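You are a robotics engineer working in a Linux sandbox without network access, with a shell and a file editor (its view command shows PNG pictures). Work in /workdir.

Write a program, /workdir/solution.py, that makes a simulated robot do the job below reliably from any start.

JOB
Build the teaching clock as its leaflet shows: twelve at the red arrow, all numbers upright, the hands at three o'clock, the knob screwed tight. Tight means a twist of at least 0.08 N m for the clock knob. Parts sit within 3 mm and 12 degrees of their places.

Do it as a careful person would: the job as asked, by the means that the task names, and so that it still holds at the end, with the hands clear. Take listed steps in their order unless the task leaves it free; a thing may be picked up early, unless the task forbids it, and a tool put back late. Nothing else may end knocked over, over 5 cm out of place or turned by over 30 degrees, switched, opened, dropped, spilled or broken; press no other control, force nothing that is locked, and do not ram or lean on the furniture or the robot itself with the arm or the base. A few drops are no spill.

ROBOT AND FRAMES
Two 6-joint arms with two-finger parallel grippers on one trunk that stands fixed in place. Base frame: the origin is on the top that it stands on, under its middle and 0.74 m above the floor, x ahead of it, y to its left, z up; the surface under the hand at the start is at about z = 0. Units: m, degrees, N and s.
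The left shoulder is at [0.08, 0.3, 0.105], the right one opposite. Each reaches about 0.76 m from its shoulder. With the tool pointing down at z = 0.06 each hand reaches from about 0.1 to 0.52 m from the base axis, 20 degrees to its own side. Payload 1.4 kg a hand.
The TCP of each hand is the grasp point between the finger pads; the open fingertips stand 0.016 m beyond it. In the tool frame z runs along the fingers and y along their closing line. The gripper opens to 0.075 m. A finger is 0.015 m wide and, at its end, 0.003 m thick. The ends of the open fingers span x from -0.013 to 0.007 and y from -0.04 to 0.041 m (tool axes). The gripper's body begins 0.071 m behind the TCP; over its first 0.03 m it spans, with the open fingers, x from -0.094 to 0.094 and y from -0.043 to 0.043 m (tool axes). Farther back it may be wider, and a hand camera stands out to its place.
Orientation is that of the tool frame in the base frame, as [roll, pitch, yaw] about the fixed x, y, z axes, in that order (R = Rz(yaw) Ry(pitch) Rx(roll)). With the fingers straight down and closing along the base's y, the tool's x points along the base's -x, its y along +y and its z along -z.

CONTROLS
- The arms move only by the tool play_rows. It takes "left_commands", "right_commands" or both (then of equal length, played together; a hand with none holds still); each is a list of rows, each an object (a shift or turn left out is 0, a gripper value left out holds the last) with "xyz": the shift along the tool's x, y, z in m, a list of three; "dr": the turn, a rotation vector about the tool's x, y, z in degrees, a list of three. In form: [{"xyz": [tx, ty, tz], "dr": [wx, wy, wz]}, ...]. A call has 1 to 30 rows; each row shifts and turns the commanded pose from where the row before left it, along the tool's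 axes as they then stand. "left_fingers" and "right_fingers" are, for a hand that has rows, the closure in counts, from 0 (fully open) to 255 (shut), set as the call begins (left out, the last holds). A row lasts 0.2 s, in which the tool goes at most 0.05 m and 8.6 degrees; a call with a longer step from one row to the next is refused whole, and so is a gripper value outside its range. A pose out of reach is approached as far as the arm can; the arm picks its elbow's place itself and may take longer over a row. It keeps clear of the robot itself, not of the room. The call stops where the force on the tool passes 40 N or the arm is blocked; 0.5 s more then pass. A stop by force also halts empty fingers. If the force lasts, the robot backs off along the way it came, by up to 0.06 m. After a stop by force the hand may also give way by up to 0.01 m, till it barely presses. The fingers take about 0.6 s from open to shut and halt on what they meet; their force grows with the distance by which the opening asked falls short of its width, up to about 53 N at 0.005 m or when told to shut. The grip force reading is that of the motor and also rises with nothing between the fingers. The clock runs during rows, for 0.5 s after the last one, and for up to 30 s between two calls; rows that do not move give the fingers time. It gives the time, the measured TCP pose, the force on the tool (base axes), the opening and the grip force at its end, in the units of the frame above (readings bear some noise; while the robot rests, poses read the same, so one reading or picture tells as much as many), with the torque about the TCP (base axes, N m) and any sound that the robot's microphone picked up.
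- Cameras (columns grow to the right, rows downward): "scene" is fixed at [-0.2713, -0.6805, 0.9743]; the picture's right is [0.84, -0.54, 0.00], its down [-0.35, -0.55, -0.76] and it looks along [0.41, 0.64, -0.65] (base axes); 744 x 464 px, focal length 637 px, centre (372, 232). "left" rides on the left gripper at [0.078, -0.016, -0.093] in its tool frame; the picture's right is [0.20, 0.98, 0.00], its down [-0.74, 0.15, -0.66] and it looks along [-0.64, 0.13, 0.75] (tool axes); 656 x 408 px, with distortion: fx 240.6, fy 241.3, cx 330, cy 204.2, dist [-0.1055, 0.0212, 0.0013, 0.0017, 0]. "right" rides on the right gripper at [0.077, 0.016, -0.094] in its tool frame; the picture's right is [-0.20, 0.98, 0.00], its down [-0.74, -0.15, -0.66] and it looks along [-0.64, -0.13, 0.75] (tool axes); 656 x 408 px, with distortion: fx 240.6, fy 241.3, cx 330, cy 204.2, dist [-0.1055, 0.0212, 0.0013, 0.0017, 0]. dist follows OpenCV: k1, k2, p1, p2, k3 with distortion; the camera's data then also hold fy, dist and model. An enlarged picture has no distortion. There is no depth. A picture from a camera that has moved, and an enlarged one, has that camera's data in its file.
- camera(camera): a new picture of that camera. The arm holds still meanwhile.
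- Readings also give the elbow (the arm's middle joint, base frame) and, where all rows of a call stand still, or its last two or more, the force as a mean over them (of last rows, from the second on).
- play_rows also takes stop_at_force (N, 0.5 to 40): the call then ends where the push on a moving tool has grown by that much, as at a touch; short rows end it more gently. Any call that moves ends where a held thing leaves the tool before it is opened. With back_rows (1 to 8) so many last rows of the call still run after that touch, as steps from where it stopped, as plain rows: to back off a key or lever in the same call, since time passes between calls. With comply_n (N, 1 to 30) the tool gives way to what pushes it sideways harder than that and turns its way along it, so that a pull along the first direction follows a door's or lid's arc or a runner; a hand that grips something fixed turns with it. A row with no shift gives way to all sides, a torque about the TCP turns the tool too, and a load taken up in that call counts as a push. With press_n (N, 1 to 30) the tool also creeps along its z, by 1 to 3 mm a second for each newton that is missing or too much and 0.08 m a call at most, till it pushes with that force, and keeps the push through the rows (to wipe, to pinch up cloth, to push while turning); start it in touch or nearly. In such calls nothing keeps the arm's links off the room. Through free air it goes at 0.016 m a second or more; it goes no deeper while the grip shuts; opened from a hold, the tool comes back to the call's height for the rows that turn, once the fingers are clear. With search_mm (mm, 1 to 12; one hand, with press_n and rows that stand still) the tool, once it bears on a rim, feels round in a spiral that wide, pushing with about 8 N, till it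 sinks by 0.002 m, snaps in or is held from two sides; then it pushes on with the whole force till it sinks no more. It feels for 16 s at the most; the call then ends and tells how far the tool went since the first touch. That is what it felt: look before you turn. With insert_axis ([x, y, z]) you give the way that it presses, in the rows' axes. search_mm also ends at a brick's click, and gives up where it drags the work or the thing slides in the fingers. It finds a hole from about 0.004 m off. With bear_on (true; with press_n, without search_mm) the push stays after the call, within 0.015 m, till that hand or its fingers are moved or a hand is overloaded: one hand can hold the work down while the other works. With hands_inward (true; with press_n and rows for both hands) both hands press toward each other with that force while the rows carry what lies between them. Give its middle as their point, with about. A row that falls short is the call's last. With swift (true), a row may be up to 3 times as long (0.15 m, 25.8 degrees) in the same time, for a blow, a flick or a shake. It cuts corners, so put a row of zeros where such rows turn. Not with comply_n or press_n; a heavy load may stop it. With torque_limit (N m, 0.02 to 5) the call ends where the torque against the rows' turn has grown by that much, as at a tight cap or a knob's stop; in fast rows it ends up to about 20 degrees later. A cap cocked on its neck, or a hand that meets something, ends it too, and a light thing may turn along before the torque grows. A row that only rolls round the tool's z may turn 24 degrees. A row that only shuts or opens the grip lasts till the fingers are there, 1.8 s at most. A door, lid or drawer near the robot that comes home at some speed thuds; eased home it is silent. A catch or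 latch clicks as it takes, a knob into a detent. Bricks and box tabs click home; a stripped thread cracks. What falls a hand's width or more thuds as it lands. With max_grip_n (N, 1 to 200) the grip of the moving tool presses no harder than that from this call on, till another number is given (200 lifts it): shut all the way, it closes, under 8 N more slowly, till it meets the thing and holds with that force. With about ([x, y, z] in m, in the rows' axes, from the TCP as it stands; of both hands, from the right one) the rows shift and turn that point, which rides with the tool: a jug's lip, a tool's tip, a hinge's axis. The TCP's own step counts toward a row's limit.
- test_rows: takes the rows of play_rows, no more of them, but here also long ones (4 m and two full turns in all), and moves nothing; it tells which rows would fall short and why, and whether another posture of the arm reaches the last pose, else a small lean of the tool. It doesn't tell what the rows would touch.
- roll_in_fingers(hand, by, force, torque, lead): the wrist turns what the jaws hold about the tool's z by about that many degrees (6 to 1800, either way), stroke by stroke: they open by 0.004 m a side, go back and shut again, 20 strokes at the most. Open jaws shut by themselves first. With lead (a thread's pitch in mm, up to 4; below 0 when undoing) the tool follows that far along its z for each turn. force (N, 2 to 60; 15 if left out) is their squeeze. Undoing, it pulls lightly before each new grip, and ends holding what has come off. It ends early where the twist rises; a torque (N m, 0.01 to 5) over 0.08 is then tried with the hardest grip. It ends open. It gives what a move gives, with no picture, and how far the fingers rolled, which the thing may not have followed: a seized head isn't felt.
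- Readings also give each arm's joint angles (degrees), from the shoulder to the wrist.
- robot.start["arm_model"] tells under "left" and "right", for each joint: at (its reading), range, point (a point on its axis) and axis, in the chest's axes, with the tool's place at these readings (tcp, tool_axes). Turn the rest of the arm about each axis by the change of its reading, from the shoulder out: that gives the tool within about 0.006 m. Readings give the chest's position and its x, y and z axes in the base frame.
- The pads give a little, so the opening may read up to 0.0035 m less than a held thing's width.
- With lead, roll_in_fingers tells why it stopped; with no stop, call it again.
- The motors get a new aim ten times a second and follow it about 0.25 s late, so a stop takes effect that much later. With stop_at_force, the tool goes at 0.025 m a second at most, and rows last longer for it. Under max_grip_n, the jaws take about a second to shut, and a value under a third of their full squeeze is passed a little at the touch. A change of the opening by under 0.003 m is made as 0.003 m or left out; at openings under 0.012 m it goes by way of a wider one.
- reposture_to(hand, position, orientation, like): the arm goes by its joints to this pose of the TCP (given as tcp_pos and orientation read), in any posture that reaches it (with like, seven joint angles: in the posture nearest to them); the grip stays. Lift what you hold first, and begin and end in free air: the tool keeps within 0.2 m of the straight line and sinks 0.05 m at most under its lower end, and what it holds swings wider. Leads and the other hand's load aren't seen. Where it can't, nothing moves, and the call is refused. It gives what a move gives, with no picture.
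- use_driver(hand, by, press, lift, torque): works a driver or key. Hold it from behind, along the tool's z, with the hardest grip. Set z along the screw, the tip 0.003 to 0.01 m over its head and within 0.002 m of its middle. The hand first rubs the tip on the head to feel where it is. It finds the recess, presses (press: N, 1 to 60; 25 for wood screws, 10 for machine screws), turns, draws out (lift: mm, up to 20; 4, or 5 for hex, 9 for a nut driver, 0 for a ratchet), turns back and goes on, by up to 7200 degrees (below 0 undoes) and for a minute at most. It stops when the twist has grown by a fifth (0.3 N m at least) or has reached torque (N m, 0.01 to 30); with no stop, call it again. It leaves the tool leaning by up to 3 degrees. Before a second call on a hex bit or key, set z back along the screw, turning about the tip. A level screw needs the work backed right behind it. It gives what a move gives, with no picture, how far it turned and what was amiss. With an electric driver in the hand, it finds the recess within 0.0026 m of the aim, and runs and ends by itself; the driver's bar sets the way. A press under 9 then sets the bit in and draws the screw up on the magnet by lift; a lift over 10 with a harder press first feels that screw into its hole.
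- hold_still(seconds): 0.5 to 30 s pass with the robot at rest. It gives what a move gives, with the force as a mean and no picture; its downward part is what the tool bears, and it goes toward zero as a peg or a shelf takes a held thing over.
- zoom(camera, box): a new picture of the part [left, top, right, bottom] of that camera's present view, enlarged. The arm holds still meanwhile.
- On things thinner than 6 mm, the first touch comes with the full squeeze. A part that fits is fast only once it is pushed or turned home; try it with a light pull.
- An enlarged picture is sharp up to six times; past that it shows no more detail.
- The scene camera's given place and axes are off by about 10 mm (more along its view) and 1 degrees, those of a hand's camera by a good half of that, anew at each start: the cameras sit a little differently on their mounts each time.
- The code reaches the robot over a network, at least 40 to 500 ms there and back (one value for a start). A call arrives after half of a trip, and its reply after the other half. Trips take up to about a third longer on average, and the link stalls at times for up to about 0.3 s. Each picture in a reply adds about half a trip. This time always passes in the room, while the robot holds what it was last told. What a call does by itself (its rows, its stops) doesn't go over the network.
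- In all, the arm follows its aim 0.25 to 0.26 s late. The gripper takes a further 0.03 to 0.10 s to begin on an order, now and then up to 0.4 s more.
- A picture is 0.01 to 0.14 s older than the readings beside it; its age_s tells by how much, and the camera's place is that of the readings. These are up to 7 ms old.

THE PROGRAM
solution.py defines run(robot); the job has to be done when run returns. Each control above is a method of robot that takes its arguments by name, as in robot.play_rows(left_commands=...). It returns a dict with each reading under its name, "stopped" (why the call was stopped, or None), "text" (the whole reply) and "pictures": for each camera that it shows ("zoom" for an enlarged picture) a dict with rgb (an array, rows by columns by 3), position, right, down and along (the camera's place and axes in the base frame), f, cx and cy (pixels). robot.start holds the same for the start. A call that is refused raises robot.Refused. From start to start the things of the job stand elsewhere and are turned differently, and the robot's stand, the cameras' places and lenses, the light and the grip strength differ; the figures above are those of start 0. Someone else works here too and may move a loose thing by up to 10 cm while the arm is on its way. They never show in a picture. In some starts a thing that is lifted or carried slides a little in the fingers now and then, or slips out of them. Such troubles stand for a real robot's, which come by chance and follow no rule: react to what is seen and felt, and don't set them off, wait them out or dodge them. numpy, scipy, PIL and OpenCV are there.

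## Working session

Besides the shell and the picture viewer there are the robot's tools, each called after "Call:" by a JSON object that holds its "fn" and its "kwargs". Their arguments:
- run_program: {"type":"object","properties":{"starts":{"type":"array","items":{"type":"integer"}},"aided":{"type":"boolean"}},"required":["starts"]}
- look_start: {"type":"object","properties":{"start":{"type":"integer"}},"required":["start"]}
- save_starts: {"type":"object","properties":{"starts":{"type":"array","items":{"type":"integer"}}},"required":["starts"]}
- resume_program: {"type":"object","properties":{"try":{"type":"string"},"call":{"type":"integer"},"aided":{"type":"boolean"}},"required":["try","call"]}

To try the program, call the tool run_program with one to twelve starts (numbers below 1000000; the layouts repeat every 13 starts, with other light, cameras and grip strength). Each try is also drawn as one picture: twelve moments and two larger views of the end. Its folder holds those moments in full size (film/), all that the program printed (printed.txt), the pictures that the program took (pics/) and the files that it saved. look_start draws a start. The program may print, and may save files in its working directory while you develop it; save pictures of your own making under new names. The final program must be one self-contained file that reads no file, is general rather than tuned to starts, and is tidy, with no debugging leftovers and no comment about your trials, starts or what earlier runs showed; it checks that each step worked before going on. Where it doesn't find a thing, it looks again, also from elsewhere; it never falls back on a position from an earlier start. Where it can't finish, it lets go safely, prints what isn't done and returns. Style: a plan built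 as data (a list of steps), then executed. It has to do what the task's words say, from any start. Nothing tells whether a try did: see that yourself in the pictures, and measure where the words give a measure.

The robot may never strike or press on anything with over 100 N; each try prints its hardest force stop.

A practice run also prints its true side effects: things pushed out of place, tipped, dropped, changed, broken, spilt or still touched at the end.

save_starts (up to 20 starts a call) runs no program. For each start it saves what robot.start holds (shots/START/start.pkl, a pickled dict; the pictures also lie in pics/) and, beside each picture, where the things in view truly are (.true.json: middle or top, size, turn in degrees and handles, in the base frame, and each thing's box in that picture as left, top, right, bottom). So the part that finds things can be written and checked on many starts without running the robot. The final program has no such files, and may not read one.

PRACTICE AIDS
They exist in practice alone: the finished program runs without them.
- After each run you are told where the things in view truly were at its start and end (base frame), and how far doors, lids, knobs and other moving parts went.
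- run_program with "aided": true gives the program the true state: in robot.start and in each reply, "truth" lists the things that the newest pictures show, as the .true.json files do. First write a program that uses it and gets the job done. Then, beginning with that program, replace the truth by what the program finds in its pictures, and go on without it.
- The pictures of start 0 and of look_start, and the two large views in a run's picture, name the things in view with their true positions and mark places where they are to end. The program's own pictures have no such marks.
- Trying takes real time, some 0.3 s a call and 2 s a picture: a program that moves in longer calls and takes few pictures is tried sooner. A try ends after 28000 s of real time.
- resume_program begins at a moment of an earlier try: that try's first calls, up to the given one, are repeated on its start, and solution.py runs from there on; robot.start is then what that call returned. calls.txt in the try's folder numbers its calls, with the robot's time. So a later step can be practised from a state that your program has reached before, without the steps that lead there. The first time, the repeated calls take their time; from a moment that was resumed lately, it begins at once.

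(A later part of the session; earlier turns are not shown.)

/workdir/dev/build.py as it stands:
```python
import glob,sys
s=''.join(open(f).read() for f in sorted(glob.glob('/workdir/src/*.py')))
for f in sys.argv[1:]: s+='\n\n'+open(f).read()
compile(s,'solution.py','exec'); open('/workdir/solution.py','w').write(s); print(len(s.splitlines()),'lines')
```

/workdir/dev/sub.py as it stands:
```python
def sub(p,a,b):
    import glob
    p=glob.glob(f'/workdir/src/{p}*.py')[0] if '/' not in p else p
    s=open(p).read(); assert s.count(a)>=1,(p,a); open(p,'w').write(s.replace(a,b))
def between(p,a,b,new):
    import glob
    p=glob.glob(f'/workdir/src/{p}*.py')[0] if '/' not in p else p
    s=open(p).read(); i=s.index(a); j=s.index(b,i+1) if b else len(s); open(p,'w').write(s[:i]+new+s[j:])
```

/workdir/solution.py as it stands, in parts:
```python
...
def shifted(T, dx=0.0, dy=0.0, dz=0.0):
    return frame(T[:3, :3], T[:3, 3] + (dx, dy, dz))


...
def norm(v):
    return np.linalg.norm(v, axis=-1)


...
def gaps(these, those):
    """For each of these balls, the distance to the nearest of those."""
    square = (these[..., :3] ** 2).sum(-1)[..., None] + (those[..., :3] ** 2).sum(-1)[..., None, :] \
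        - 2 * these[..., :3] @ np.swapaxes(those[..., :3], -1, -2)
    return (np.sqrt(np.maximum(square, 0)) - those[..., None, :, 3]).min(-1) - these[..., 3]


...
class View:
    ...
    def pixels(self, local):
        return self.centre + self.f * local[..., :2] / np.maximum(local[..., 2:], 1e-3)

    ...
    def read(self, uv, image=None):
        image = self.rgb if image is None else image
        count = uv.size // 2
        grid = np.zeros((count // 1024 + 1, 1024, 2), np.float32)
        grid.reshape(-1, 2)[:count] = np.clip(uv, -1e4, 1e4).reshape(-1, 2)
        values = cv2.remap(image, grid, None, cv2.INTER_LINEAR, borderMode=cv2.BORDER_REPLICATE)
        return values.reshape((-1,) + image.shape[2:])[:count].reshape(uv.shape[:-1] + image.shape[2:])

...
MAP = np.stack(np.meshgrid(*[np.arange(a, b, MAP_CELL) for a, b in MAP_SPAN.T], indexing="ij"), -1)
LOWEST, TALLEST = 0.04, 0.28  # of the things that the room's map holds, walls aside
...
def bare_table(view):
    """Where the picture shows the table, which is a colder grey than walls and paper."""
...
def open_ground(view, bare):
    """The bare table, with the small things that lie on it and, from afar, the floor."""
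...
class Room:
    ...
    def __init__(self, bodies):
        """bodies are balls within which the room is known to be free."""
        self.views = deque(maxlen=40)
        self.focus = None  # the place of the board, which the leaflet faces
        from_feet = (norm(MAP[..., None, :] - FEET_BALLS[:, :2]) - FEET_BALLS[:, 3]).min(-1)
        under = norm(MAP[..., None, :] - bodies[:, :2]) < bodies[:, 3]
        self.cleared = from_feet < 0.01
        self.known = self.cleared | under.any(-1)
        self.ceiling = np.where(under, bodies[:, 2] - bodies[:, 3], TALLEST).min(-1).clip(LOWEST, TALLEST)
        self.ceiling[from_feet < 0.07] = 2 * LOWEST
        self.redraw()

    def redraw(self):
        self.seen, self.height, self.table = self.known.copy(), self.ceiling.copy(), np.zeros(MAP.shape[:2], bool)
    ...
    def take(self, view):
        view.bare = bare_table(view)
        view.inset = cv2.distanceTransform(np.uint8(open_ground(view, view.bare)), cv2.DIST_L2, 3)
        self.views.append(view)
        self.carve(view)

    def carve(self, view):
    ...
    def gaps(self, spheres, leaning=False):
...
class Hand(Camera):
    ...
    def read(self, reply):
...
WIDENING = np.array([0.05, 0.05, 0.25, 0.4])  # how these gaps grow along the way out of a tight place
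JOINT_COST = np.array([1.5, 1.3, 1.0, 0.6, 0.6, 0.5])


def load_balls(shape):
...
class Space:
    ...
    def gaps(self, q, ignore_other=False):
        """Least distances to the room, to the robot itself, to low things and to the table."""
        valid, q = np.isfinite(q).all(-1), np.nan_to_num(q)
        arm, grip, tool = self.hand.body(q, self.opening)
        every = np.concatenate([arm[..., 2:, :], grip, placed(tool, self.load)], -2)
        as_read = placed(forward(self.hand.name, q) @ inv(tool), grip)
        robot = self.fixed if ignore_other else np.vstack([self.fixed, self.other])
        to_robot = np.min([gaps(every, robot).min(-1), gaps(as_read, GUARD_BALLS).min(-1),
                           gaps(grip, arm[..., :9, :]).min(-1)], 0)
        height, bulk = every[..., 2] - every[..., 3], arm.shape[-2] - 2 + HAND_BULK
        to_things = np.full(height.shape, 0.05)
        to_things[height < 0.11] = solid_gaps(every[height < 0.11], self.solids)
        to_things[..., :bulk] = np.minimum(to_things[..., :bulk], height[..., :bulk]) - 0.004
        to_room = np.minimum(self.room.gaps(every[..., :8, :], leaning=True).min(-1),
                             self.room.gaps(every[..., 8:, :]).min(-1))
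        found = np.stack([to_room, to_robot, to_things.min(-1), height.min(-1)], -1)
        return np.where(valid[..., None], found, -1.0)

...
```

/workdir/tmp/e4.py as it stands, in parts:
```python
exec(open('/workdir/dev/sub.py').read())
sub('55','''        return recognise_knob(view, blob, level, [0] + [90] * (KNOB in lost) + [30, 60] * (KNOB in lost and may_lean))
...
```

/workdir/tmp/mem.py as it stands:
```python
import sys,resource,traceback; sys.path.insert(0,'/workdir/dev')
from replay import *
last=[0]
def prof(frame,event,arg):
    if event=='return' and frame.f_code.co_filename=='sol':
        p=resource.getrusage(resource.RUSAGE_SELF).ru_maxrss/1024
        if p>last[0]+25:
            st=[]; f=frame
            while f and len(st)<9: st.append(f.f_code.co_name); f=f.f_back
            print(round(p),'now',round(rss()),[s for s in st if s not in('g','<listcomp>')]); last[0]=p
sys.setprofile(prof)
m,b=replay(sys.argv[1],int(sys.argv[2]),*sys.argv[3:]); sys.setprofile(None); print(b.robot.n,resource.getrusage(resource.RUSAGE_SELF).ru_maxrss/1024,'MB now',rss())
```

View /workdir/tmp/a.png

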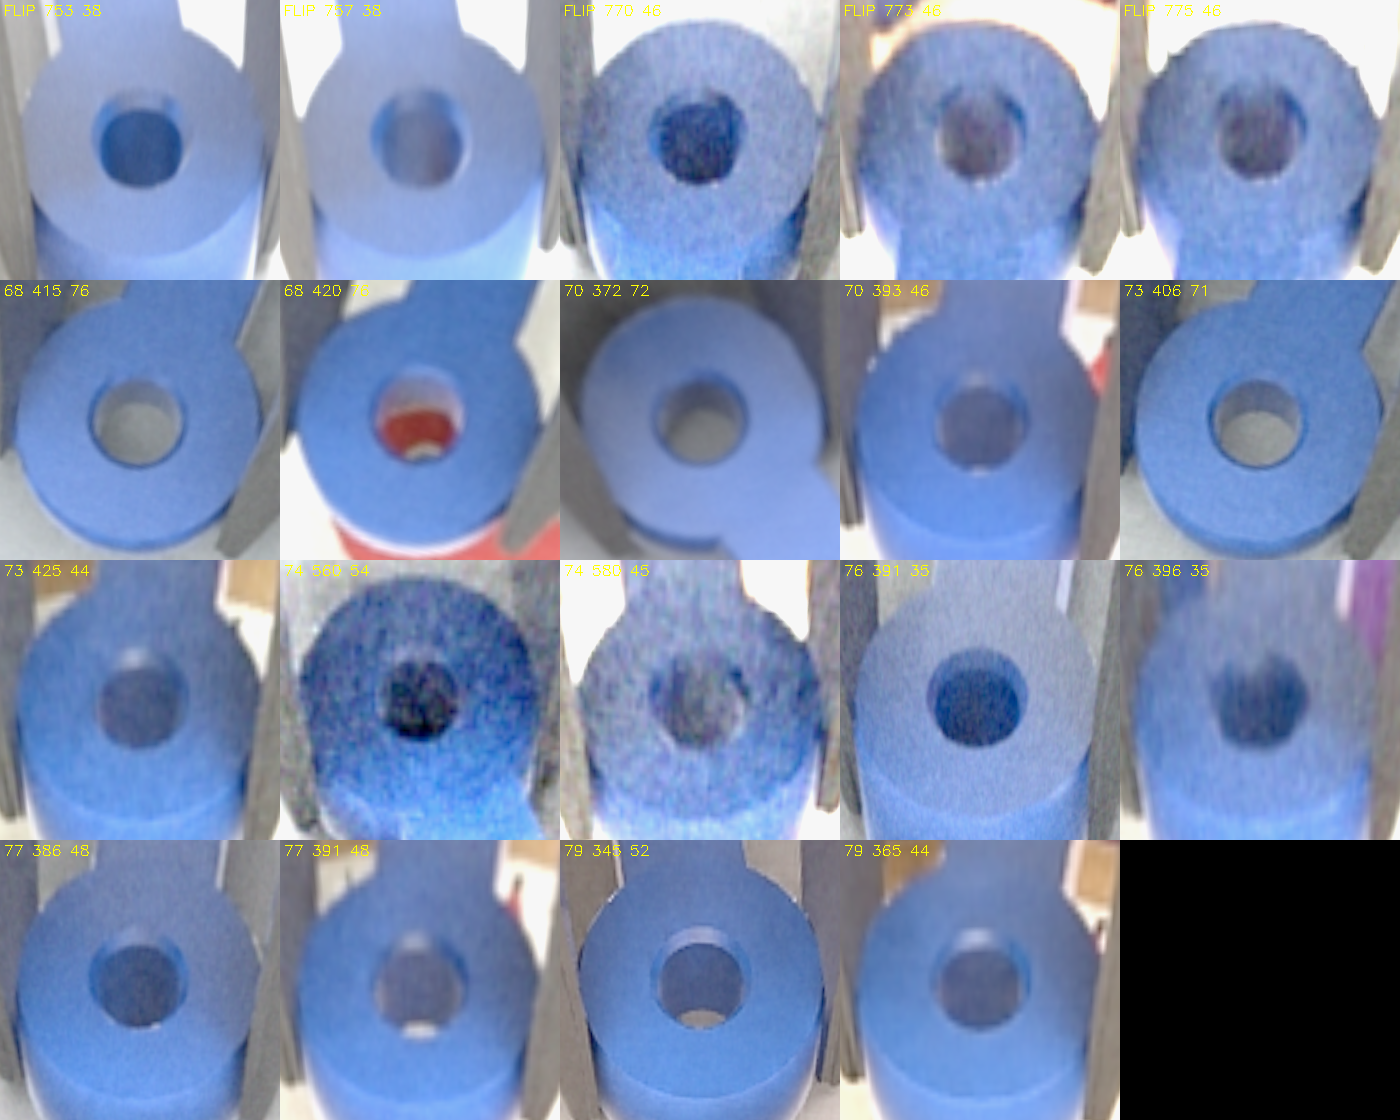

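```bash
cd /workdir; f() { awk -F'[][]' -v a=$2 -v b=$3 '$2>=a && $2<=b' runs/045_start$1/trace.txt | cut -c1-${4:-190}; }; echo 75; grep "see_board" runs/045_start75/trace.txt | awk '{print $1,$3,$(NF-2),$(NF-1),$NF}' | head -22 | tr '\n' ';'; echo; echo 73; f 73 198 222 230 | grep -v "see_board\|identify"; echo 78; f 78 205 232 | grep -v "see_board\|identify\|glide"
```

```text
75
[15] right [350.6 -9.7 -91.6];[19] left [359.8 -7.1 -93.4];[22] left [360. -8.6 -93.2];[25] left [357. -8.2 -92.6];[28] left [313.6 13.1 -92.9];[30] left 13.4 -93. ];[33] right [315.3 13.7 -92.8];[37] right [314.5 14.7 -92.9];[41] right [313.8 14.7 -93.1];[45] right [313.7 15.1 -93.1];[47] right [313.7 15.2 -93.1];[100] right 15.7 -93. ];[102] right 15.6 -93. ];[104] right 15.6 -93. ];[107] right 15.7 -93. ];[119] left 15.6 -93. ];[121] left 15.5 -93. ];[123] left [315.1 15.6 -92.9];[126] left [314.9 15.8 -92.9];[138] right [315. 15.5 -92.9];[140] right [315. 15.4 -92.9];[142] right [315.1 15.4 -92.9];
73
[198] see_load sup 0.94 held [  -9.4    0.2   27.8   30.     0.9 -177.3] open 30.4
[198] sight_seat [-0.2  0.5 -1.4 -0.4 -0.  -0.2] F [-0.4, 0.3, 2.5]
[200] glide left miss [-0.  -0.6 -0.9] [-0.  -0.2  0.1] F [0.2, 0.8, -2.2]
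[201] see_seated block 5 [ 0.2  0.4 -2.4  1.2 -0.1 -0.4]
[201] STEP put the block 6 in its place clock 288.3 cpu 29.57
[201] PICK block 6 left width 27.0 cost 0.21 tilt 0 lean 10
[203] follow left 3 q [80. 21. 94. 70. 85. 20.] miss [-0.2  0.3  0.7]
[205] note block 6 at [87.4 13.7 11.8] tilt 0
[206] TEXT left hand out of reach, approached as far as the arm can: row 1 (row 1: the arm would meet the robot's body; short by 0.01 m and 1.0 degrees)
[206] glide left miss [ 0.5 -0.9 10.2] [-0.1  0.1 -1.1] F [-0.6, -1.5, -0.3]
[206] TROUBLE the left arm was stopped: out of reach
[208] glide left miss [-0.4 -0.5 -1.1] [ 0.1  0.1 -0.1] F [-1.2, 3.7, -2.8]
[208] PICK block 6 left width 27.0 cost 0.0 tilt 0 lean 0
[209] TEXT left hand would fall short: row 28, 29 (row 28: the arm would meet the robot's body; short by 0.005 m and 0.0 degrees; no clear posture reaches the last pose from here; it does with the tool turned by [-8.0, 13.0, -1.0]
[209] TROUBLE the left arm does not get there: no free way
[209] PICK block 6 left width 27.0 cost 0.83 tilt 0 lean 20
[211] follow left 2 q [78. 30. 85. 80. 82. 19.] miss [-0.4 -2.4 -0.7]
[213] note block 6 at [88.3 13.5 11. ] tilt 0
[214] TEXT left hand out of reach, approached as far as the arm can: row 1 (row 1: the arm would meet the robot's body; short by 0.011 m and 0.0 degrees)
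[214] glide left miss [-0.6 -1.7 12.2] [-0.  -0.   0.4] F [-1.0, -0.9, 0.6]
[214] TROUBLE the left arm was stopped: out of reach
[216] glide left miss [ 0.4  0.7 -2.3] [ 0.2  0.  -0. ] F [-0.9, -0.4, -2.2]
[216] PICK block 6 left width 39.0 cost 1.63 tilt 0 lean 20
[218] follow left 2 q [ 64.  -0. 124.  52.  69.  96.] miss [ 0.7  0.9 -1.2]
[220] note block 6 at [88.2 13.2 11.8] tilt 0
[221] glide left miss [-0.1  0.9  0.3] [-0.  -0.1  0.2] F [0.8, -1.5, -0.4]
[222] note block 6 at [87.  13.1 12. ] tilt 1
78
[205] note block 7 at [132. 258.  11.] tilt 0
[205] PUSH block 7 right None 4.23 [70.7 70.7  0. ] 0.0 [78. 35. 88. 23. 86. 44.]
[207] follow left 2 q [-60.  10.  60.  80.  90.   0.] miss [ 0.2  0.9 -0.4]
[209] follow right 3 q [78. 33. 83. 30. 86. 44.] miss [ 0.2 -0.6 -0.9]
[210] note block 7 at [133.5 260.   10.8] tilt 0
[214] note block 7 at [161.  293.4  11.6] tilt 1
[214] push block 7 None None
[214] PICK block 7 left width 33.0 cost 0.83 tilt 1 lean 20
[215] follow right 3 q [-0. 11. 60. 80. 90.  0.] miss [ 2.6 -0.5 -1.5]
[216] TEXT left hand would fall short: row 29, 30 (row 29: the arm would meet the robot's body; short by 0.01 m and 0.0 degrees; no clear posture reaches the last pose from here; it does wit
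[216] TROUBLE the left arm does not get there: no free way
[216] PICK block 7 left width 33.0 cost 1.86 tilt 1 lean 30
[218] follow left 2 q [ 42.  -5. 136.  74. 103. -25.] miss [-1.9 -0.9  0.3]
[220] note block 7 at [161.7 292.1  11.2] tilt 1
[220] PICK block 7 left width 33.0 cost 1.86 tilt 1 lean 30
[221] TEXT left hand would fall short: row 28, 30 (row 28: the arm would meet the robot's body; short by 0.004 m and 0.0 degrees; no clear posture reaches the last pose from here; it does wi
[221] TROUBLE the left arm does not get there: no free way
[223] PICK block 7 left width 33.0 cost 0.83 tilt 1 lean 20
[224] TEXT left hand would fall short: row 29, 30 (row 29: the arm would meet the robot's body; short by 0.003 m and 0.0 degrees; no clear posture reaches the last pose from here; it does wi
[224] TROUBLE the left arm does not get there: no free way
[225] follow left 2 q [-35. -30. 122.  82.  57.  27.] miss [-0.4  0.  -0.1]
[226] look left
[227] note block 7 at [164.1 292.3  11.8] tilt 1
[227] PICK block 7 left width 33.0 cost 1.86 tilt 1 lean 29
[229] follow left 2 q [  3.   4. 127.  77.  89.   0.] miss [ 0.5 -0.4  1.3]
[231] note block 7 at [161.4 291.4  11.6] tilt 1
[232] follow left 2 q [-30. -20. 123.  77.  66.  25.] miss [-0.5 -0.5 -0.5]
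```

```bash
cd /workdir; cat src/32_fingers.py | sed -n 40,82p
```

```text
        sides = np.roll(rim, -1, 0) - rim
        length = norm(sides)
        total = np.concatenate([[0], np.cumsum(length)])
        at = np.arange(spacing / 2, total[-1], spacing)
        side = np.searchsorted(total, at) - 1
        run = at - total[side]
        along = unit(sides)[side]
        points = rim[side] + along * run[:, None]
        keep = (length[side] < 6 * inset) | ((run > inset) & (run < length[side] - inset))
        for other in rims:
            if other is not rim:
                corners = seen(other)
                beyond = ((seen(points)[:, None] - corners) * edge_normals(corners)).sum(2).max(1)
                keep &= beyond > inset / norm(points - eye)
        outward = unit(np.cross(along, points - eye))
        found.append(np.stack([points, outward, along])[:, keep])
    return np.concatenate(found, 1)


def finger_model(opening):
    pieces = finger_pieces(opening)

    def model(eye, reach):
        points, outward, along = silhouette(pieces, eye, 0.001, 0.0001, drawn=4)
        bands = [(points[:, 2] > 0.015, 3.0), ((points[:, 2] <= 0.015) & (points[:, 2] > -0.008), 1.0),
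                 ((points[:, 2] < -0.014) & (points[:, 2] > -0.035), 0.15)]
        return [Edges(points[band], outward[band], along[band], lambda c: -brightness(c), weight=weight)
                for band, weight in bands]
    return model


def find_fingers(view, expected, opening):
    """The tool's pose in the frame of its camera, from the outline of the fingers."""
    model = finger_model(opening)
    points, outward, _ = silhouette(finger_pieces(opening), inv(expected)[:3, 3], 0.002, 0.0001, drawn=4)
    keep = points[:, 2] > -0.035
    inside, outside = (apply(expected, points[keep] + k * outward[keep]) for k in (-0.001, 0.0012))
    light = cv2.GaussianBlur(brightness(view.rgb), (0, 0), 0.0005 * view.f / expected[2, 3])
    across, deep = np.arange(-0.016, 0.0161, 0.001), np.arange(-0.028, 0.0281, 0.002)
    shifts = np.stack(np.meshgrid(across, across, deep), -1).reshape(-1, 1, 3)
    step = view.read(view.pixels(outside + shifts), light) - view.read(view.pixels(inside + shifts), light)
    start = shifted(expected, *shifts[np.clip(step, -0.5, 1).sum(1).argmax(), 0])
    return fit_pose(view, model, start, [0.002, 0.001, 0.0006], near_pose(start, 0.005, 0.15 * RAD))
```

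```bash
cd /workdir; python - <<'E'
exec(open('/workdir/dev/sub.py').read())
sub('32','''    shifts = np.stack(np.meshgrid(across, across, deep), -1).reshape(-1, 1, 3)
    step = view.read(view.pixels(outside + shifts), light) - view.read(view.pixels(inside + shifts), light)
    start = shifted(expected, *shifts[np.clip(step, -0.5, 1).sum(1).argmax(), 0])
''','''    shifts = np.stack(np.meshgrid(across, across, deep), -1).reshape(len(across), -1, 1, 3)
    steps = (view.read(view.pixels(outside + row), light) - view.read(view.pixels(inside + row), light)
             for row in shifts)
    start = shifted(expected, *shifts.reshape(-1, 3)[np.argmax([np.clip(step, -0.5, 1).sum(1) for step in steps])])
''')
sub('50','''        under = norm(MAP[..., None, :] - bodies[:, :2]) < bodies[:, 3]
        self.cleared = from_feet < 0.01
        self.known = self.cleared | under.any(-1)
        self.ceiling = np.where(under, bodies[:, 2] - bodies[:, 3], TALLEST).min(-1).clip(LOWEST, TALLEST)
''','''        self.cleared = from_feet < 0.01
        self.known, self.ceiling = self.cleared.copy(), np.full(MAP.shape[:2], TALLEST)
        for x, y, z, radius in bodies:
            under = norm(MAP - (x, y)) < radius
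            self.known |= under
            self.ceiling[under] = np.minimum(self.ceiling[under], max(z - radius, LOWEST))
''')
sub('50','''        view.bare = bare_table(view)
        view.inset = cv2.distanceTransform(np.uint8(open_ground(view, view.bare)), cv2.DIST_L2, 3)
        self.views.append(view)
        self.carve(view)
''','''        kept = copy.copy(view)
        kept.rgb, kept.slope_maps, kept.bare = None, {}, bare_table(view)
        kept.inset = cv2.distanceTransform(np.uint8(open_ground(view, kept.bare)), cv2.DIST_L2, 3)
        self.views.append(kept)
        self.carve(kept)
''')
sub('65','''        valid, q = np.isfinite(q).all(-1), np.nan_to_num(q)
''','''        if len(q) > BATCH:
            return np.vstack([self.gaps(q[first:first + BATCH], ignore_other) for first in range(0, len(q), BATCH)])
        valid, q = np.isfinite(q).all(-1), np.nan_to_num(q)
''')
sub('65','''JOINT_COST = np.array([1.5, 1.3, 1.0, 0.6, 0.6, 0.5])
''','''JOINT_COST = np.array([1.5, 1.3, 1.0, 0.6, 0.6, 0.5])
BATCH = 64  # so many postures are checked at a time
''')
E
grep -n "\.bare\|\.inset" src/*.py; python dev/build.py dev/rec.py; cp solution.py tmp/s.py; time python tmp/mem.py 045_start68 9999 /workdir/tmp/s.py
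```

```text
src/50_room.py:106:        kept.rgb, kept.slope_maps, kept.bare = None, {}, bare_table(view)
src/50_room.py:107:        kept.inset = cv2.distanceTransform(np.uint8(open_ground(view, kept.bare)), cv2.DIST_L2, 3)
src/50_room.py:115:            wide = view.read(uv, view.inset) > view.camera.doubt * view.f
src/50_room.py:120:        self.table |= seen & (view.read(view.project(lift(MAP, 0.0)), np.uint8(view.bare)) > 0)
3146 lines
88 now 88 ['lift', 'balls', '<module>', 'replay', '<module>']
116 now 110 ['norm', '__init__', '__init__', 'run', 'run', 'replay', '<module>']
142 now 142 ['bare_table', 'take', 'wake', 'logged', 'attempt', 'attempt', 'run', 'run']
206 now 157 ['indoors', 'gaps', 'gaps', 'park', 'wake', 'logged', 'attempt', 'attempt', 'run']
232 now 185 ['gaps', 'gaps', 'gaps', 'is_free', 'best_free', 'viewpoints', 'calibrate', 'logged', 'attempt']
512 calls 194 pics 84 cpu; []
512 243.2890625 MB now 217.07421875
real	1m0.296s
user	1m22.570s
sys	0m1.353s
```

```bash
cd /workdir && python dev/build.py && wc -l solution.py && awk 'length>120' solution.py | head; python -m pyflakes solution.py 2>&1 | head -20; ls runs | tail -5; free -m
```

```text
3027 lines
3027 solution.py
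python3.13: No module named pyflakes
045_start77
045_start78
045_start79
045_start80
045_start81
               total        used        free      shared  buff/cache   available
Mem:            3984         381        3364          13         486        3603
Swap:              0           0           0
```

```bash
cd /workdir && sed -n 1,420p solution.py
```

```text
"""Builds the teaching clock: twelve number blocks, the hour and minute hands, and the knob.

Pictures of the board tell where the robot's hands truly are. Each part is found by its colour, outline and
number, taken in a grip that suits its seat, and led into the seat by eye.
The plan is the list of steps in make_plan, at the end.
"""
import copy
from collections import deque
from typing import Callable, NamedTuple

import cv2
import numpy as np
from scipy import ndimage
from scipy.sparse.csgraph import dijkstra
from scipy.spatial.transform import Rotation

# ---------------------------------------------------------------------------
# Frames
# ---------------------------------------------------------------------------

RAD = np.pi / 180


def turn(axis, angle):
    """Rotation matrices about x (0), y (1) or z (2); angle may be an array."""
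    c, s = np.cos(angle), np.sin(angle)
    i, j = (axis + 1) % 3, (axis + 2) % 3
    R = np.zeros(np.shape(angle) + (3, 3))
    R[..., axis, axis] = 1
    R[..., i, i] = R[..., j, j] = c
    R[..., i, j], R[..., j, i] = -s, s
    return R


def frame(R=np.eye(3), p=(0, 0, 0)):
    R, p = np.asarray(R), np.asarray(p)
    T = np.zeros(np.broadcast_shapes(R.shape[:-2], p.shape[:-1]) + (4, 4))
    T[..., :3, :3], T[..., :3, 3], T[..., 3, 3] = R, p, 1
    return T


def flat(x, y, yaw=0.0, z=0.0):
    return frame(turn(2, yaw), (x, y, z))


def inv(T):
    Rt = np.swapaxes(T[..., :3, :3], -1, -2)
    return frame(Rt, -(Rt @ T[..., :3, 3:])[..., 0])


def apply(T, points):
    return np.asarray(points) @ T[:3, :3].T + T[:3, 3]


def rotvec(R):
    return Rotation.from_matrix(R).as_rotvec()


def nudge(step):
    """Frame of a shift (first three) and a rotation vector (last three)."""
    return frame(Rotation.from_rotvec(step[..., 3:]).as_matrix(), step[..., :3])


def step_of(T):
    return np.concatenate([T[..., :3, 3], rotvec(T[..., :3, :3])], -1)


def shifted(T, dx=0.0, dy=0.0, dz=0.0):
    return frame(T[:3, :3], T[:3, 3] + (dx, dy, dz))


def yaw_of(T):
    return np.arctan2(T[1, 0] - T[0, 1], T[0, 0] + T[1, 1])


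def tilt_of(T):
    return np.arccos(np.clip(T[2, 2], -1, 1))


def wrap(angle):
    return (angle + np.pi) % (2 * np.pi) - np.pi


def heading(angle):
    return np.stack([np.cos(angle), np.sin(angle)], -1)


def lift(xy, z):
    xy = np.asarray(xy, float)
    return np.concatenate([xy, np.broadcast_to(z, xy.shape[:-1])[..., None]], -1)


def norm(v):
    return np.linalg.norm(v, axis=-1)


def unit(v):
    return v / np.maximum(norm(v), 1e-12)[..., None]


def tool_pose(point, yaw, lean=0.0):
    """Fingers down at point, the camera looking along yaw; lean tips them that way."""
    R = turn(2, yaw) @ turn(1, np.pi - np.asarray(lean))
    return frame(R, point)


# ---------------------------------------------------------------------------
# Arm kinematics
# ---------------------------------------------------------------------------

SIDES = {"left": 1, "right": -1}
JOINT_RANGE = RAD * np.array([[-148, 173], [-88, 118], [2, 175], [-88, 88], [2, 178], [-118, 118]])
MOUNT = np.array([0.06, 0.3, 0.105])
SHOULDER, UPPER_ARM, FOREARM, ELBOW_CRANK, WRIST = 0.02, 0.264, 0.245, 0.06, 0.074
TCP_OFFSET = np.array([0.044, 0.0, 0.1663])


def mount_of(side):
    return MOUNT * (1, SIDES[side], 1)


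def links(side, q):
    """Frames of turret, upper arm, forearm, wrist, wrist pivot and tool at joint angles q."""
    s, q = SIDES[side], np.asarray(q)
    turret = frame(turn(2, -s * q[..., 0]), mount_of(side))
    upper = turret @ frame(turn(1, q[..., 1]), (SHOULDER, 0, 0))
    fore = upper @ frame(turn(1, q[..., 2]), (0, 0, UPPER_ARM))
    wrist = fore @ frame(turn(1, q[..., 3]), (-ELBOW_CRANK, 0, FOREARM))
    pivot = wrist @ frame(turn(0, -s * (q[..., 4] - np.pi / 2)), (0, 0, WRIST))
    tool = pivot @ frame(turn(2, -s * q[..., 5])) @ frame(p=TCP_OFFSET)
    return turret, upper, fore, wrist, pivot, tool


def forward(side, q):
    return links(side, q)[-1]


def inverse(side, T):
    """Joint angles for tool poses T; NaN where the arm is too short."""
    s, R = SIDES[side], T[..., :3, :3]
    pivot = T[..., :3, 3] - R @ TCP_OFFSET - mount_of(side)
    azimuth = np.arctan2(pivot[..., 1], pivot[..., 0])
    local = turn(2, -azimuth) @ R
    pitch = np.arctan2(local[..., 0, 2], local[..., 2, 2]) % (2 * np.pi)
    swing = -np.arcsin(np.clip(local[..., 1, 2], -1, 1))
    rest = turn(0, -swing) @ turn(1, -pitch) @ local
    roll = np.arctan2(rest[..., 1, 0], rest[..., 0, 0])
    out = np.hypot(pivot[..., 0], pivot[..., 1]) - SHOULDER - WRIST * np.sin(pitch)
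    up = pivot[..., 2] - WRIST * np.cos(pitch)
    fore = np.hypot(FOREARM, ELBOW_CRANK)
    cosine = (out ** 2 + up ** 2 - UPPER_ARM ** 2 - fore ** 2) / (2 * UPPER_ARM * fore)
    bend = np.arccos(np.where(abs(cosine) <= 1, cosine, np.nan))
    shoulder = np.arctan2(out, up) - np.arctan2(fore * np.sin(bend), UPPER_ARM + fore * cosine)
    elbow = bend + np.arctan2(ELBOW_CRANK, FOREARM)
    return np.stack([-s * azimuth, shoulder, elbow, pitch - shoulder - elbow,
                     np.pi / 2 - s * swing, -s * roll], -1)


def joint_margin(q):
    """Distance to the nearest joint stop; negative when out of range or reach."""
    margin = np.minimum(q - JOINT_RANGE[:, 0], JOINT_RANGE[:, 1] - q).min(-1)
    return np.nan_to_num(margin, nan=-1.0)


# ---------------------------------------------------------------------------
# The robot's body as balls: x, y, z and radius
# ---------------------------------------------------------------------------

def balls(start, end, radius, count):
    return lift(np.linspace(start, end, count), radius)


LINK_BALLS = [
    np.array([(0.015, 0, 0, 0.055)]),
    np.vstack([balls((0, 0, 0.06), (0, 0, 0.19), 0.038, 4), (0, 0, 0.25, 0.055)]),
    np.vstack([(-0.04, 0, 0.02, 0.052), balls((-0.06, 0, 0.07), (-0.06, 0, 0.2), 0.036, 4),
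               (-0.06, 0, 0.245, 0.045)]),
    np.array([(0, 0, 0, 0.042), (0.0, 0, 0.04, 0.04), (-0.05, 0, 0.074, 0.036)]),
    np.array([(0, 0, 0, 0.042), (0, 0, 0.045, 0.04)]),
]
CAMERA_BALLS = np.vstack([balls((0.025, 0, -0.108), (0.055, 0, -0.108), 0.012, 2),
                          balls((0.081, -0.016, -0.101), (0.081, 0.016, -0.101), 0.016, 2)])
PALM_BALLS = np.vstack([(-0.044, 0, -0.1, 0.03), balls((-0.074, -0.028, -0.08), (-0.074, 0.028, -0.08), 0.018, 3),
                        balls((-0.011, -0.028, -0.085), (-0.011, 0.028, -0.085), 0.016, 3)])
FINGER_BALLS = np.array([
    (-0.084, 0.018, -0.064, 0.013), (-0.058, 0.008, -0.052, 0.012), (-0.031, 0.003, -0.055, 0.015),
    (-0.005, 0.012, -0.053, 0.016), (-0.039, 0.006, -0.03, 0.009), (-0.024, 0.002, -0.03, 0.01),
    (-0.004, 0.008, -0.03, 0.011), (-0.02, 0.002, -0.011, 0.007), (-0.003, 0.003, -0.013, 0.008),
    (-0.013, 0.002, -0.001, 0.005), (-0.002, 0.002, -0.001, 0.005), (0.0, 0.002, 0.007, 0.004),
    (-0.011, 0.002, 0.007, 0.0035), (-0.006, 0.0012, 0.0135, 0.0035), (0.0, 0.0012, 0.0135, 0.0035),
])
HAND_BULK = len(CAMERA_BALLS) + len(PALM_BALLS) + 2 * 4  # so many balls come before the slender ends of the fingers
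MAST_BALLS = np.vstack([(0, 0, 0.01, 0.046), (0, 0, 0.055, 0.04),
                        balls((0, 0, 0.08), (-0.16, 0, 0.54), 0.024, 16),
                        balls((-0.16, 0, 0.54), (-0.16, 0, 0.66), 0.03, 4),
                        balls((-0.12, -0.025, 0.66), (-0.12, 0.025, 0.66), 0.045, 2)])


def foot_balls(side):
    x, y, _ = mount_of(side)
    return np.vstack([(x, y, 0.03, 0.05), balls((x, y - 0.075, -0.02), (x, y + 0.075, -0.02), 0.042, 5)])


def guard_balls(side):
    """The room that the robot, going by its readings, keeps free round a foot."""
    x, y, _ = mount_of(side)
    return np.vstack([(x, y, 0.03, 0.05), balls((x + 0.003, y - 0.068, 0.04), (x + 0.003, y + 0.068, 0.04), 0.043, 7)])


GUARD_BALLS = np.vstack([guard_balls(side) for side in SIDES] + [MAST_BALLS[:8] + (0, 0, 0, 0.004)])
FEET_BALLS = np.vstack([foot_balls(side) for side in SIDES] + [MAST_BALLS[:1]])


def hand_balls(opening):
    finger = FINGER_BALLS + (0, opening / 2, 0, 0)
    return np.vstack([CAMERA_BALLS, PALM_BALLS, np.hstack([finger, finger * (1, -1, 1, 1)]).reshape(-1, 4)])


def placed(T, local):
    """Balls carried by frames T, which may be many."""
    centres = local[..., :3] @ np.swapaxes(T[..., :3, :3], -1, -2) + T[..., None, :3, 3]
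    return lift(centres, local[..., 3])


def gaps(these, those):
    """For each of these balls, the distance to the nearest of those."""
    square = (these[..., :3] ** 2).sum(-1)[..., None] + (those[..., :3] ** 2).sum(-1)[..., None, :] \
        - 2 * these[..., :3] @ np.swapaxes(those[..., :3], -1, -2)
    return (np.sqrt(np.maximum(square, 0)) - those[..., None, :, 3]).min(-1) - these[..., 3]


# ---------------------------------------------------------------------------
# The kit, as its leaflet shows it. Twelve o'clock is +y in every part's frame.
# ---------------------------------------------------------------------------

BOARD_RADIUS, BOARD_TOP, BOARD_BEVEL = 0.1248, 0.018, 0.0012
DIAL_RADIUS, DIAL_TOP = 0.068, 0.0183
POCKET_RING, POCKET_FLOOR, POCKET_PLAY = 0.095, 0.009, 0.00065
POST_TOP = 0.049
INK_RELIEF = 0.0005
ARROW = np.array([(0.0, 0.0638), (-0.0108, 0.0421), (0.0108, 0.0421)])


def ellipse(a, b, count=48):
    return heading(np.arange(count) * 2 * np.pi / count) * (a, b)


def box(a, b):
    return np.array([(a, b), (-a, b), (-a, -b), (a, -b)])


def edge_normals(outline):
    along = unit(np.roll(outline, -1, 0) - outline)
    return along[:, ::-1] * (1, -1)


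def grown(outline, by):
    """The anticlockwise polygon with every side moved outward."""
    after = edge_normals(outline)
    before = np.roll(after, 1, 0)
    return outline + by * (after + before) / (1 + (after * before).sum(1))[:, None]


def samples(outline, spacing, inset=0.0):
    """Points spread along a closed polygon, with the outward normal at each."""
    ends = np.roll(outline, -1, 0)
    length = norm(ends - outline)
    total = np.concatenate([[0], np.cumsum(length)])
    count = max(int(total[-1] / spacing), 4)
    at = (np.arange(count) + 0.5) * total[-1] / count
    side = np.searchsorted(total, at) - 1
    run = at - total[side]
    keep = (length[side] < 4 * inset) | ((run > inset) & (run < length[side] - inset))
    points = outline[side] + (ends - outline)[side] * (run / length[side])[:, None]
    return points[keep], edge_normals(outline)[side][keep]


OUTLINES = {
    "diamond": ellipse(0.0175, 0.0215, 4),
    "circle": ellipse(0.0165, 0.0165),
    "square": box(0.0145, 0.0145),
    "oblong": box(0.012, 0.018),
    "hexagon": ellipse(0.018, 0.018, 6),
    "oval": ellipse(0.0195, 0.0135),
}
BLOCK_SHAPES = ["diamond", "circle", "square", "oblong", "hexagon", "oval",
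                "circle", "diamond", "oblong", "hexagon", "oval", "square"]
BLOCK_COLOURS = ["red", "orange", "yellow", "green", "blue", "purple"] * 2


def pocket_centre(number):
    return POCKET_RING * heading(np.pi / 2 - number * np.pi / 6)


# Outlines of the printed numbers: x y x y ... in tenths of a millimetre.
NUMERALS = {
    1: [
        "26 -72 28 -68 28 84 24 90 -6 88 -28 78 -30 74 -28 54 -6 56 -6 54 -4 -68 0 -72",
    ],
    2: [
        "40 -70 50 -67 50 -46 48 -42 -4 -40 36 11 44 34 44 51 40 66 30 77 20 83 2 88 -20 85 -38 75 -48 62 -52 "
        "42 -48 32 -20 33 -14 54 -6 60 6 58 12 47 10 34 2 19 -48 -44 -50 -66 -46 -70",
    ],
    3: [
        "-2 -70 17 -66 31 -58 41 -44 46 -22 42 4 33 18 15 28 45 62 43 88 -45 84 -44 62 6 60 -26 24 -13 10 3 "
        "12 12 6 17 -10 14 -36 6 -42 -5 -44 -14 -38 -19 -18 -48 -18 -46 -36 -41 -48 -32 -58 -20 -66",
    ],
    4: [
        "42 -66 44 -34 56 -28 56 -4 44 2 42 26 38 30 12 28 8 0 -18 0 14 88 8 90 -20 88 -56 -4 -58 -28 -54 -30 "
        "8 -30 8 -34 10 -70 40 -72",
    ],
    5: [
        "-6 -70 18 -68 34 -58 44 -44 48 -28 48 -8 38 18 28 26 14 32 -16 28 -16 58 42 60 44 82 42 88 -40 88 "
        "-50 86 -48 -6 -18 -8 -8 2 0 4 8 0 14 -10 14 -32 4 -42 -8 -40 -18 -24 -48 -24 -48 -36 -40 -50 -32 -60 "
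        "-20 -68",
    ],
    6: [
        "14 -69 32 -60 42 -46 46 -24 42 5 30 23 12 32 -16 28 -16 50 -6 60 2 59 8 55 14 39 38 38 44 41 42 60 "
        "36 72 22 83 0 88 -20 85 -34 78 -46 65 -48 48 -46 -37 -34 -59 -22 -66 -6 -70",
        "-14 -36 -16 -14 -12 2 0 6 10 -1 14 -20 10 -38 -2 -44",
        "-48 -96 46 -96 48 -94 48 -83 42 -81 -50 -81 -52 -92",
    ],
    7: [
        "-1 -72 4 -68 47 58 49 84 45 90 -44 90 -50 86 -51 52 -48 46 -25 46 -20 58 -17 60 11 60 -31 -66 -30 "
        "-72",
    ],
    8: [
        "15 -68 31 -60 42 -44 46 -28 44 -6 33 12 45 36 43 62 27 82 2 88 -19 86 -34 78 -44 62 -48 46 -44 28 "
        "-36 14 -47 -10 -48 -28 -45 -42 -37 -56 -27 -64 -4 -70",
        "-14 32 -16 46 -10 58 1 60 11 52 13 38 7 26 -4 24",
        "-13 -36 -17 -18 -12 -4 0 2 11 -6 14 -24 9 -38 -2 -42",
    ],
    9: [
        "28 -62 42 -46 44 -32 44 43 41 59 29 77 14 85 -6 87 -25 82 -39 70 -46 49 -46 25 -38 5 -25 -7 -6 -11 "
        "15 -5 16 -32 8 -42 -3 -44 -12 -37 -16 -22 -42 -22 -44 -33 -39 -48 -31 -59 -15 -67 4 -69",
        "-15 20 -18 42 -12 59 0 63 8 60 14 52 16 30 10 14 -4 11",
        "-43 -94 49 -94 51 -87 48 -83 -44 -82 -46 -90",
    ],
    10: [
        "-32 -68 -30 -64 -30 80 -33 86 -62 86 -83 76 -86 72 -84 50 -63 52 -62 50 -61 -66 -58 -68",
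        "53 -68 70 -58 81 -42 84 -24 84 46 80 62 65 80 41 88 20 86 4 78 -8 64 -12 46 -12 -26 -9 -42 -1 -54 10 "
        "-64 32 -70",
        "24 -38 20 -28 19 44 24 56 36 60 47 56 51 46 52 -26 47 -38 34 -42",
    ],
    11: [
        "62 -71 64 -67 64 85 60 89 30 88 10 79 6 74 8 53 30 55 30 53 30 -66 34 -71",
        "-10 -71 -8 -67 -8 85 -12 89 -44 88 -66 76 -64 52 -44 55 -42 54 -42 -67 -38 -71",
    ],
    12: [
        "80 -70 84 -67 86 -46 82 -42 32 -40 70 8 82 32 82 47 80 61 72 73 58 83 40 88 18 86 2 77 -10 63 -14 48 "
        "-12 36 -10 33 18 34 22 53 32 60 44 58 50 47 48 33 38 17 -12 -43 -12 -64 -10 -69",
        "-34 -69 -30 -66 -28 83 -32 87 -62 86 -84 77 -88 71 -84 52 -62 52 -62 -66 -58 -69",
    ],
}


# ---------------------------------------------------------------------------
# Pictures, colours and edges
# ---------------------------------------------------------------------------

TINTS = {
    "grey": (0.0, 0.0), "wood": (0.168, 0.101), "red": (0.40, 0.012), "orange": (0.333, 0.122),
    "yellow": (0.23, 0.244), "green": (-0.152, 0.217), "blue": (-0.216, -0.2),
    "purple": (0.006, -0.204),
}


def tint(rgb):
    """Colour without its brightness, as a point in the hue plane."""
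    r, g, b = np.moveaxis(rgb, -1, 0)
    return np.stack([r - (g + b) / 2, 0.866 * (g - b)], -1) / (r + g + b + 6)[..., None]


def likeness(tints, colour):
    """From 0 to 1: how much the tints look like that paint, in light or in shade."""
    aim = np.array(TINTS[colour])
    size = norm(aim)
    along = tints @ aim / size ** 2
    hue = abs(np.arctan2(tints[..., 1] * aim[0] - tints[..., 0] * aim[1], tints @ aim)) / RAD
    if colour == "wood":
        return np.clip((along - 0.35) / 0.3, 0, 1) * np.clip((12 - hue) / 4, 0, 1)
    least, spread = {"orange": (0.52, 11), "yellow": (0.45, 11), "red": (0.35, 13)}.get(colour, (0.3, 28))
    return np.clip((along - least) / 0.25, 0, 1) * np.clip((spread - hue) / (0.4 * spread), 0, 1)


class View:
    """An undistorted picture, with the camera's pose as well as it is known."""

    def __init__(self, picture, balance=(1, 1, 1)):
        self.rgb = picture["rgb"].astype(np.float32) * np.float32(balance)
        self.f = picture["f"]
        self.centre = np.array([picture["cx"], picture["cy"]]) - 0.5
        self.size = np.array(self.rgb.shape[1::-1])
        axes = np.array([picture["right"], picture["down"], picture["along"]]).T
        self.given = frame(Rotation.from_matrix(axes).as_matrix(), picture["position"])
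        self.pose = self.given
        self.hidden = np.zeros(self.rgb.shape[:2], np.uint8)
        self.slope_maps = {}

    def pixels(self, local):
        return self.centre + self.f * local[..., :2] / np.maximum(local[..., 2:], 1e-3)

    def project(self, points):
        return self.pixels(apply(inv(self.pose), points))

    def rays(self, uv):
        return lift((np.asarray(uv) - self.centre) / self.f, 1.0) @ self.pose[:3, :3].T

    def ground(self, uv, z):
        """Where the rays through these pixels meet the level z."""
        rays, eye = self.rays(uv), self.pose[:3, 3]
        return eye + rays * ((z - eye[2]) / np.minimum(rays[..., 2], -1e-3))[..., None]

    def inside(self, uv, border=0):
        return ((uv >= border) & (uv <= self.size - 1 - border)).all(-1)

    def visible(self, uv):
        return self.inside(uv) & (self.read(uv, self.hidden) == 0)

    def read(self, uv, image=None):
```

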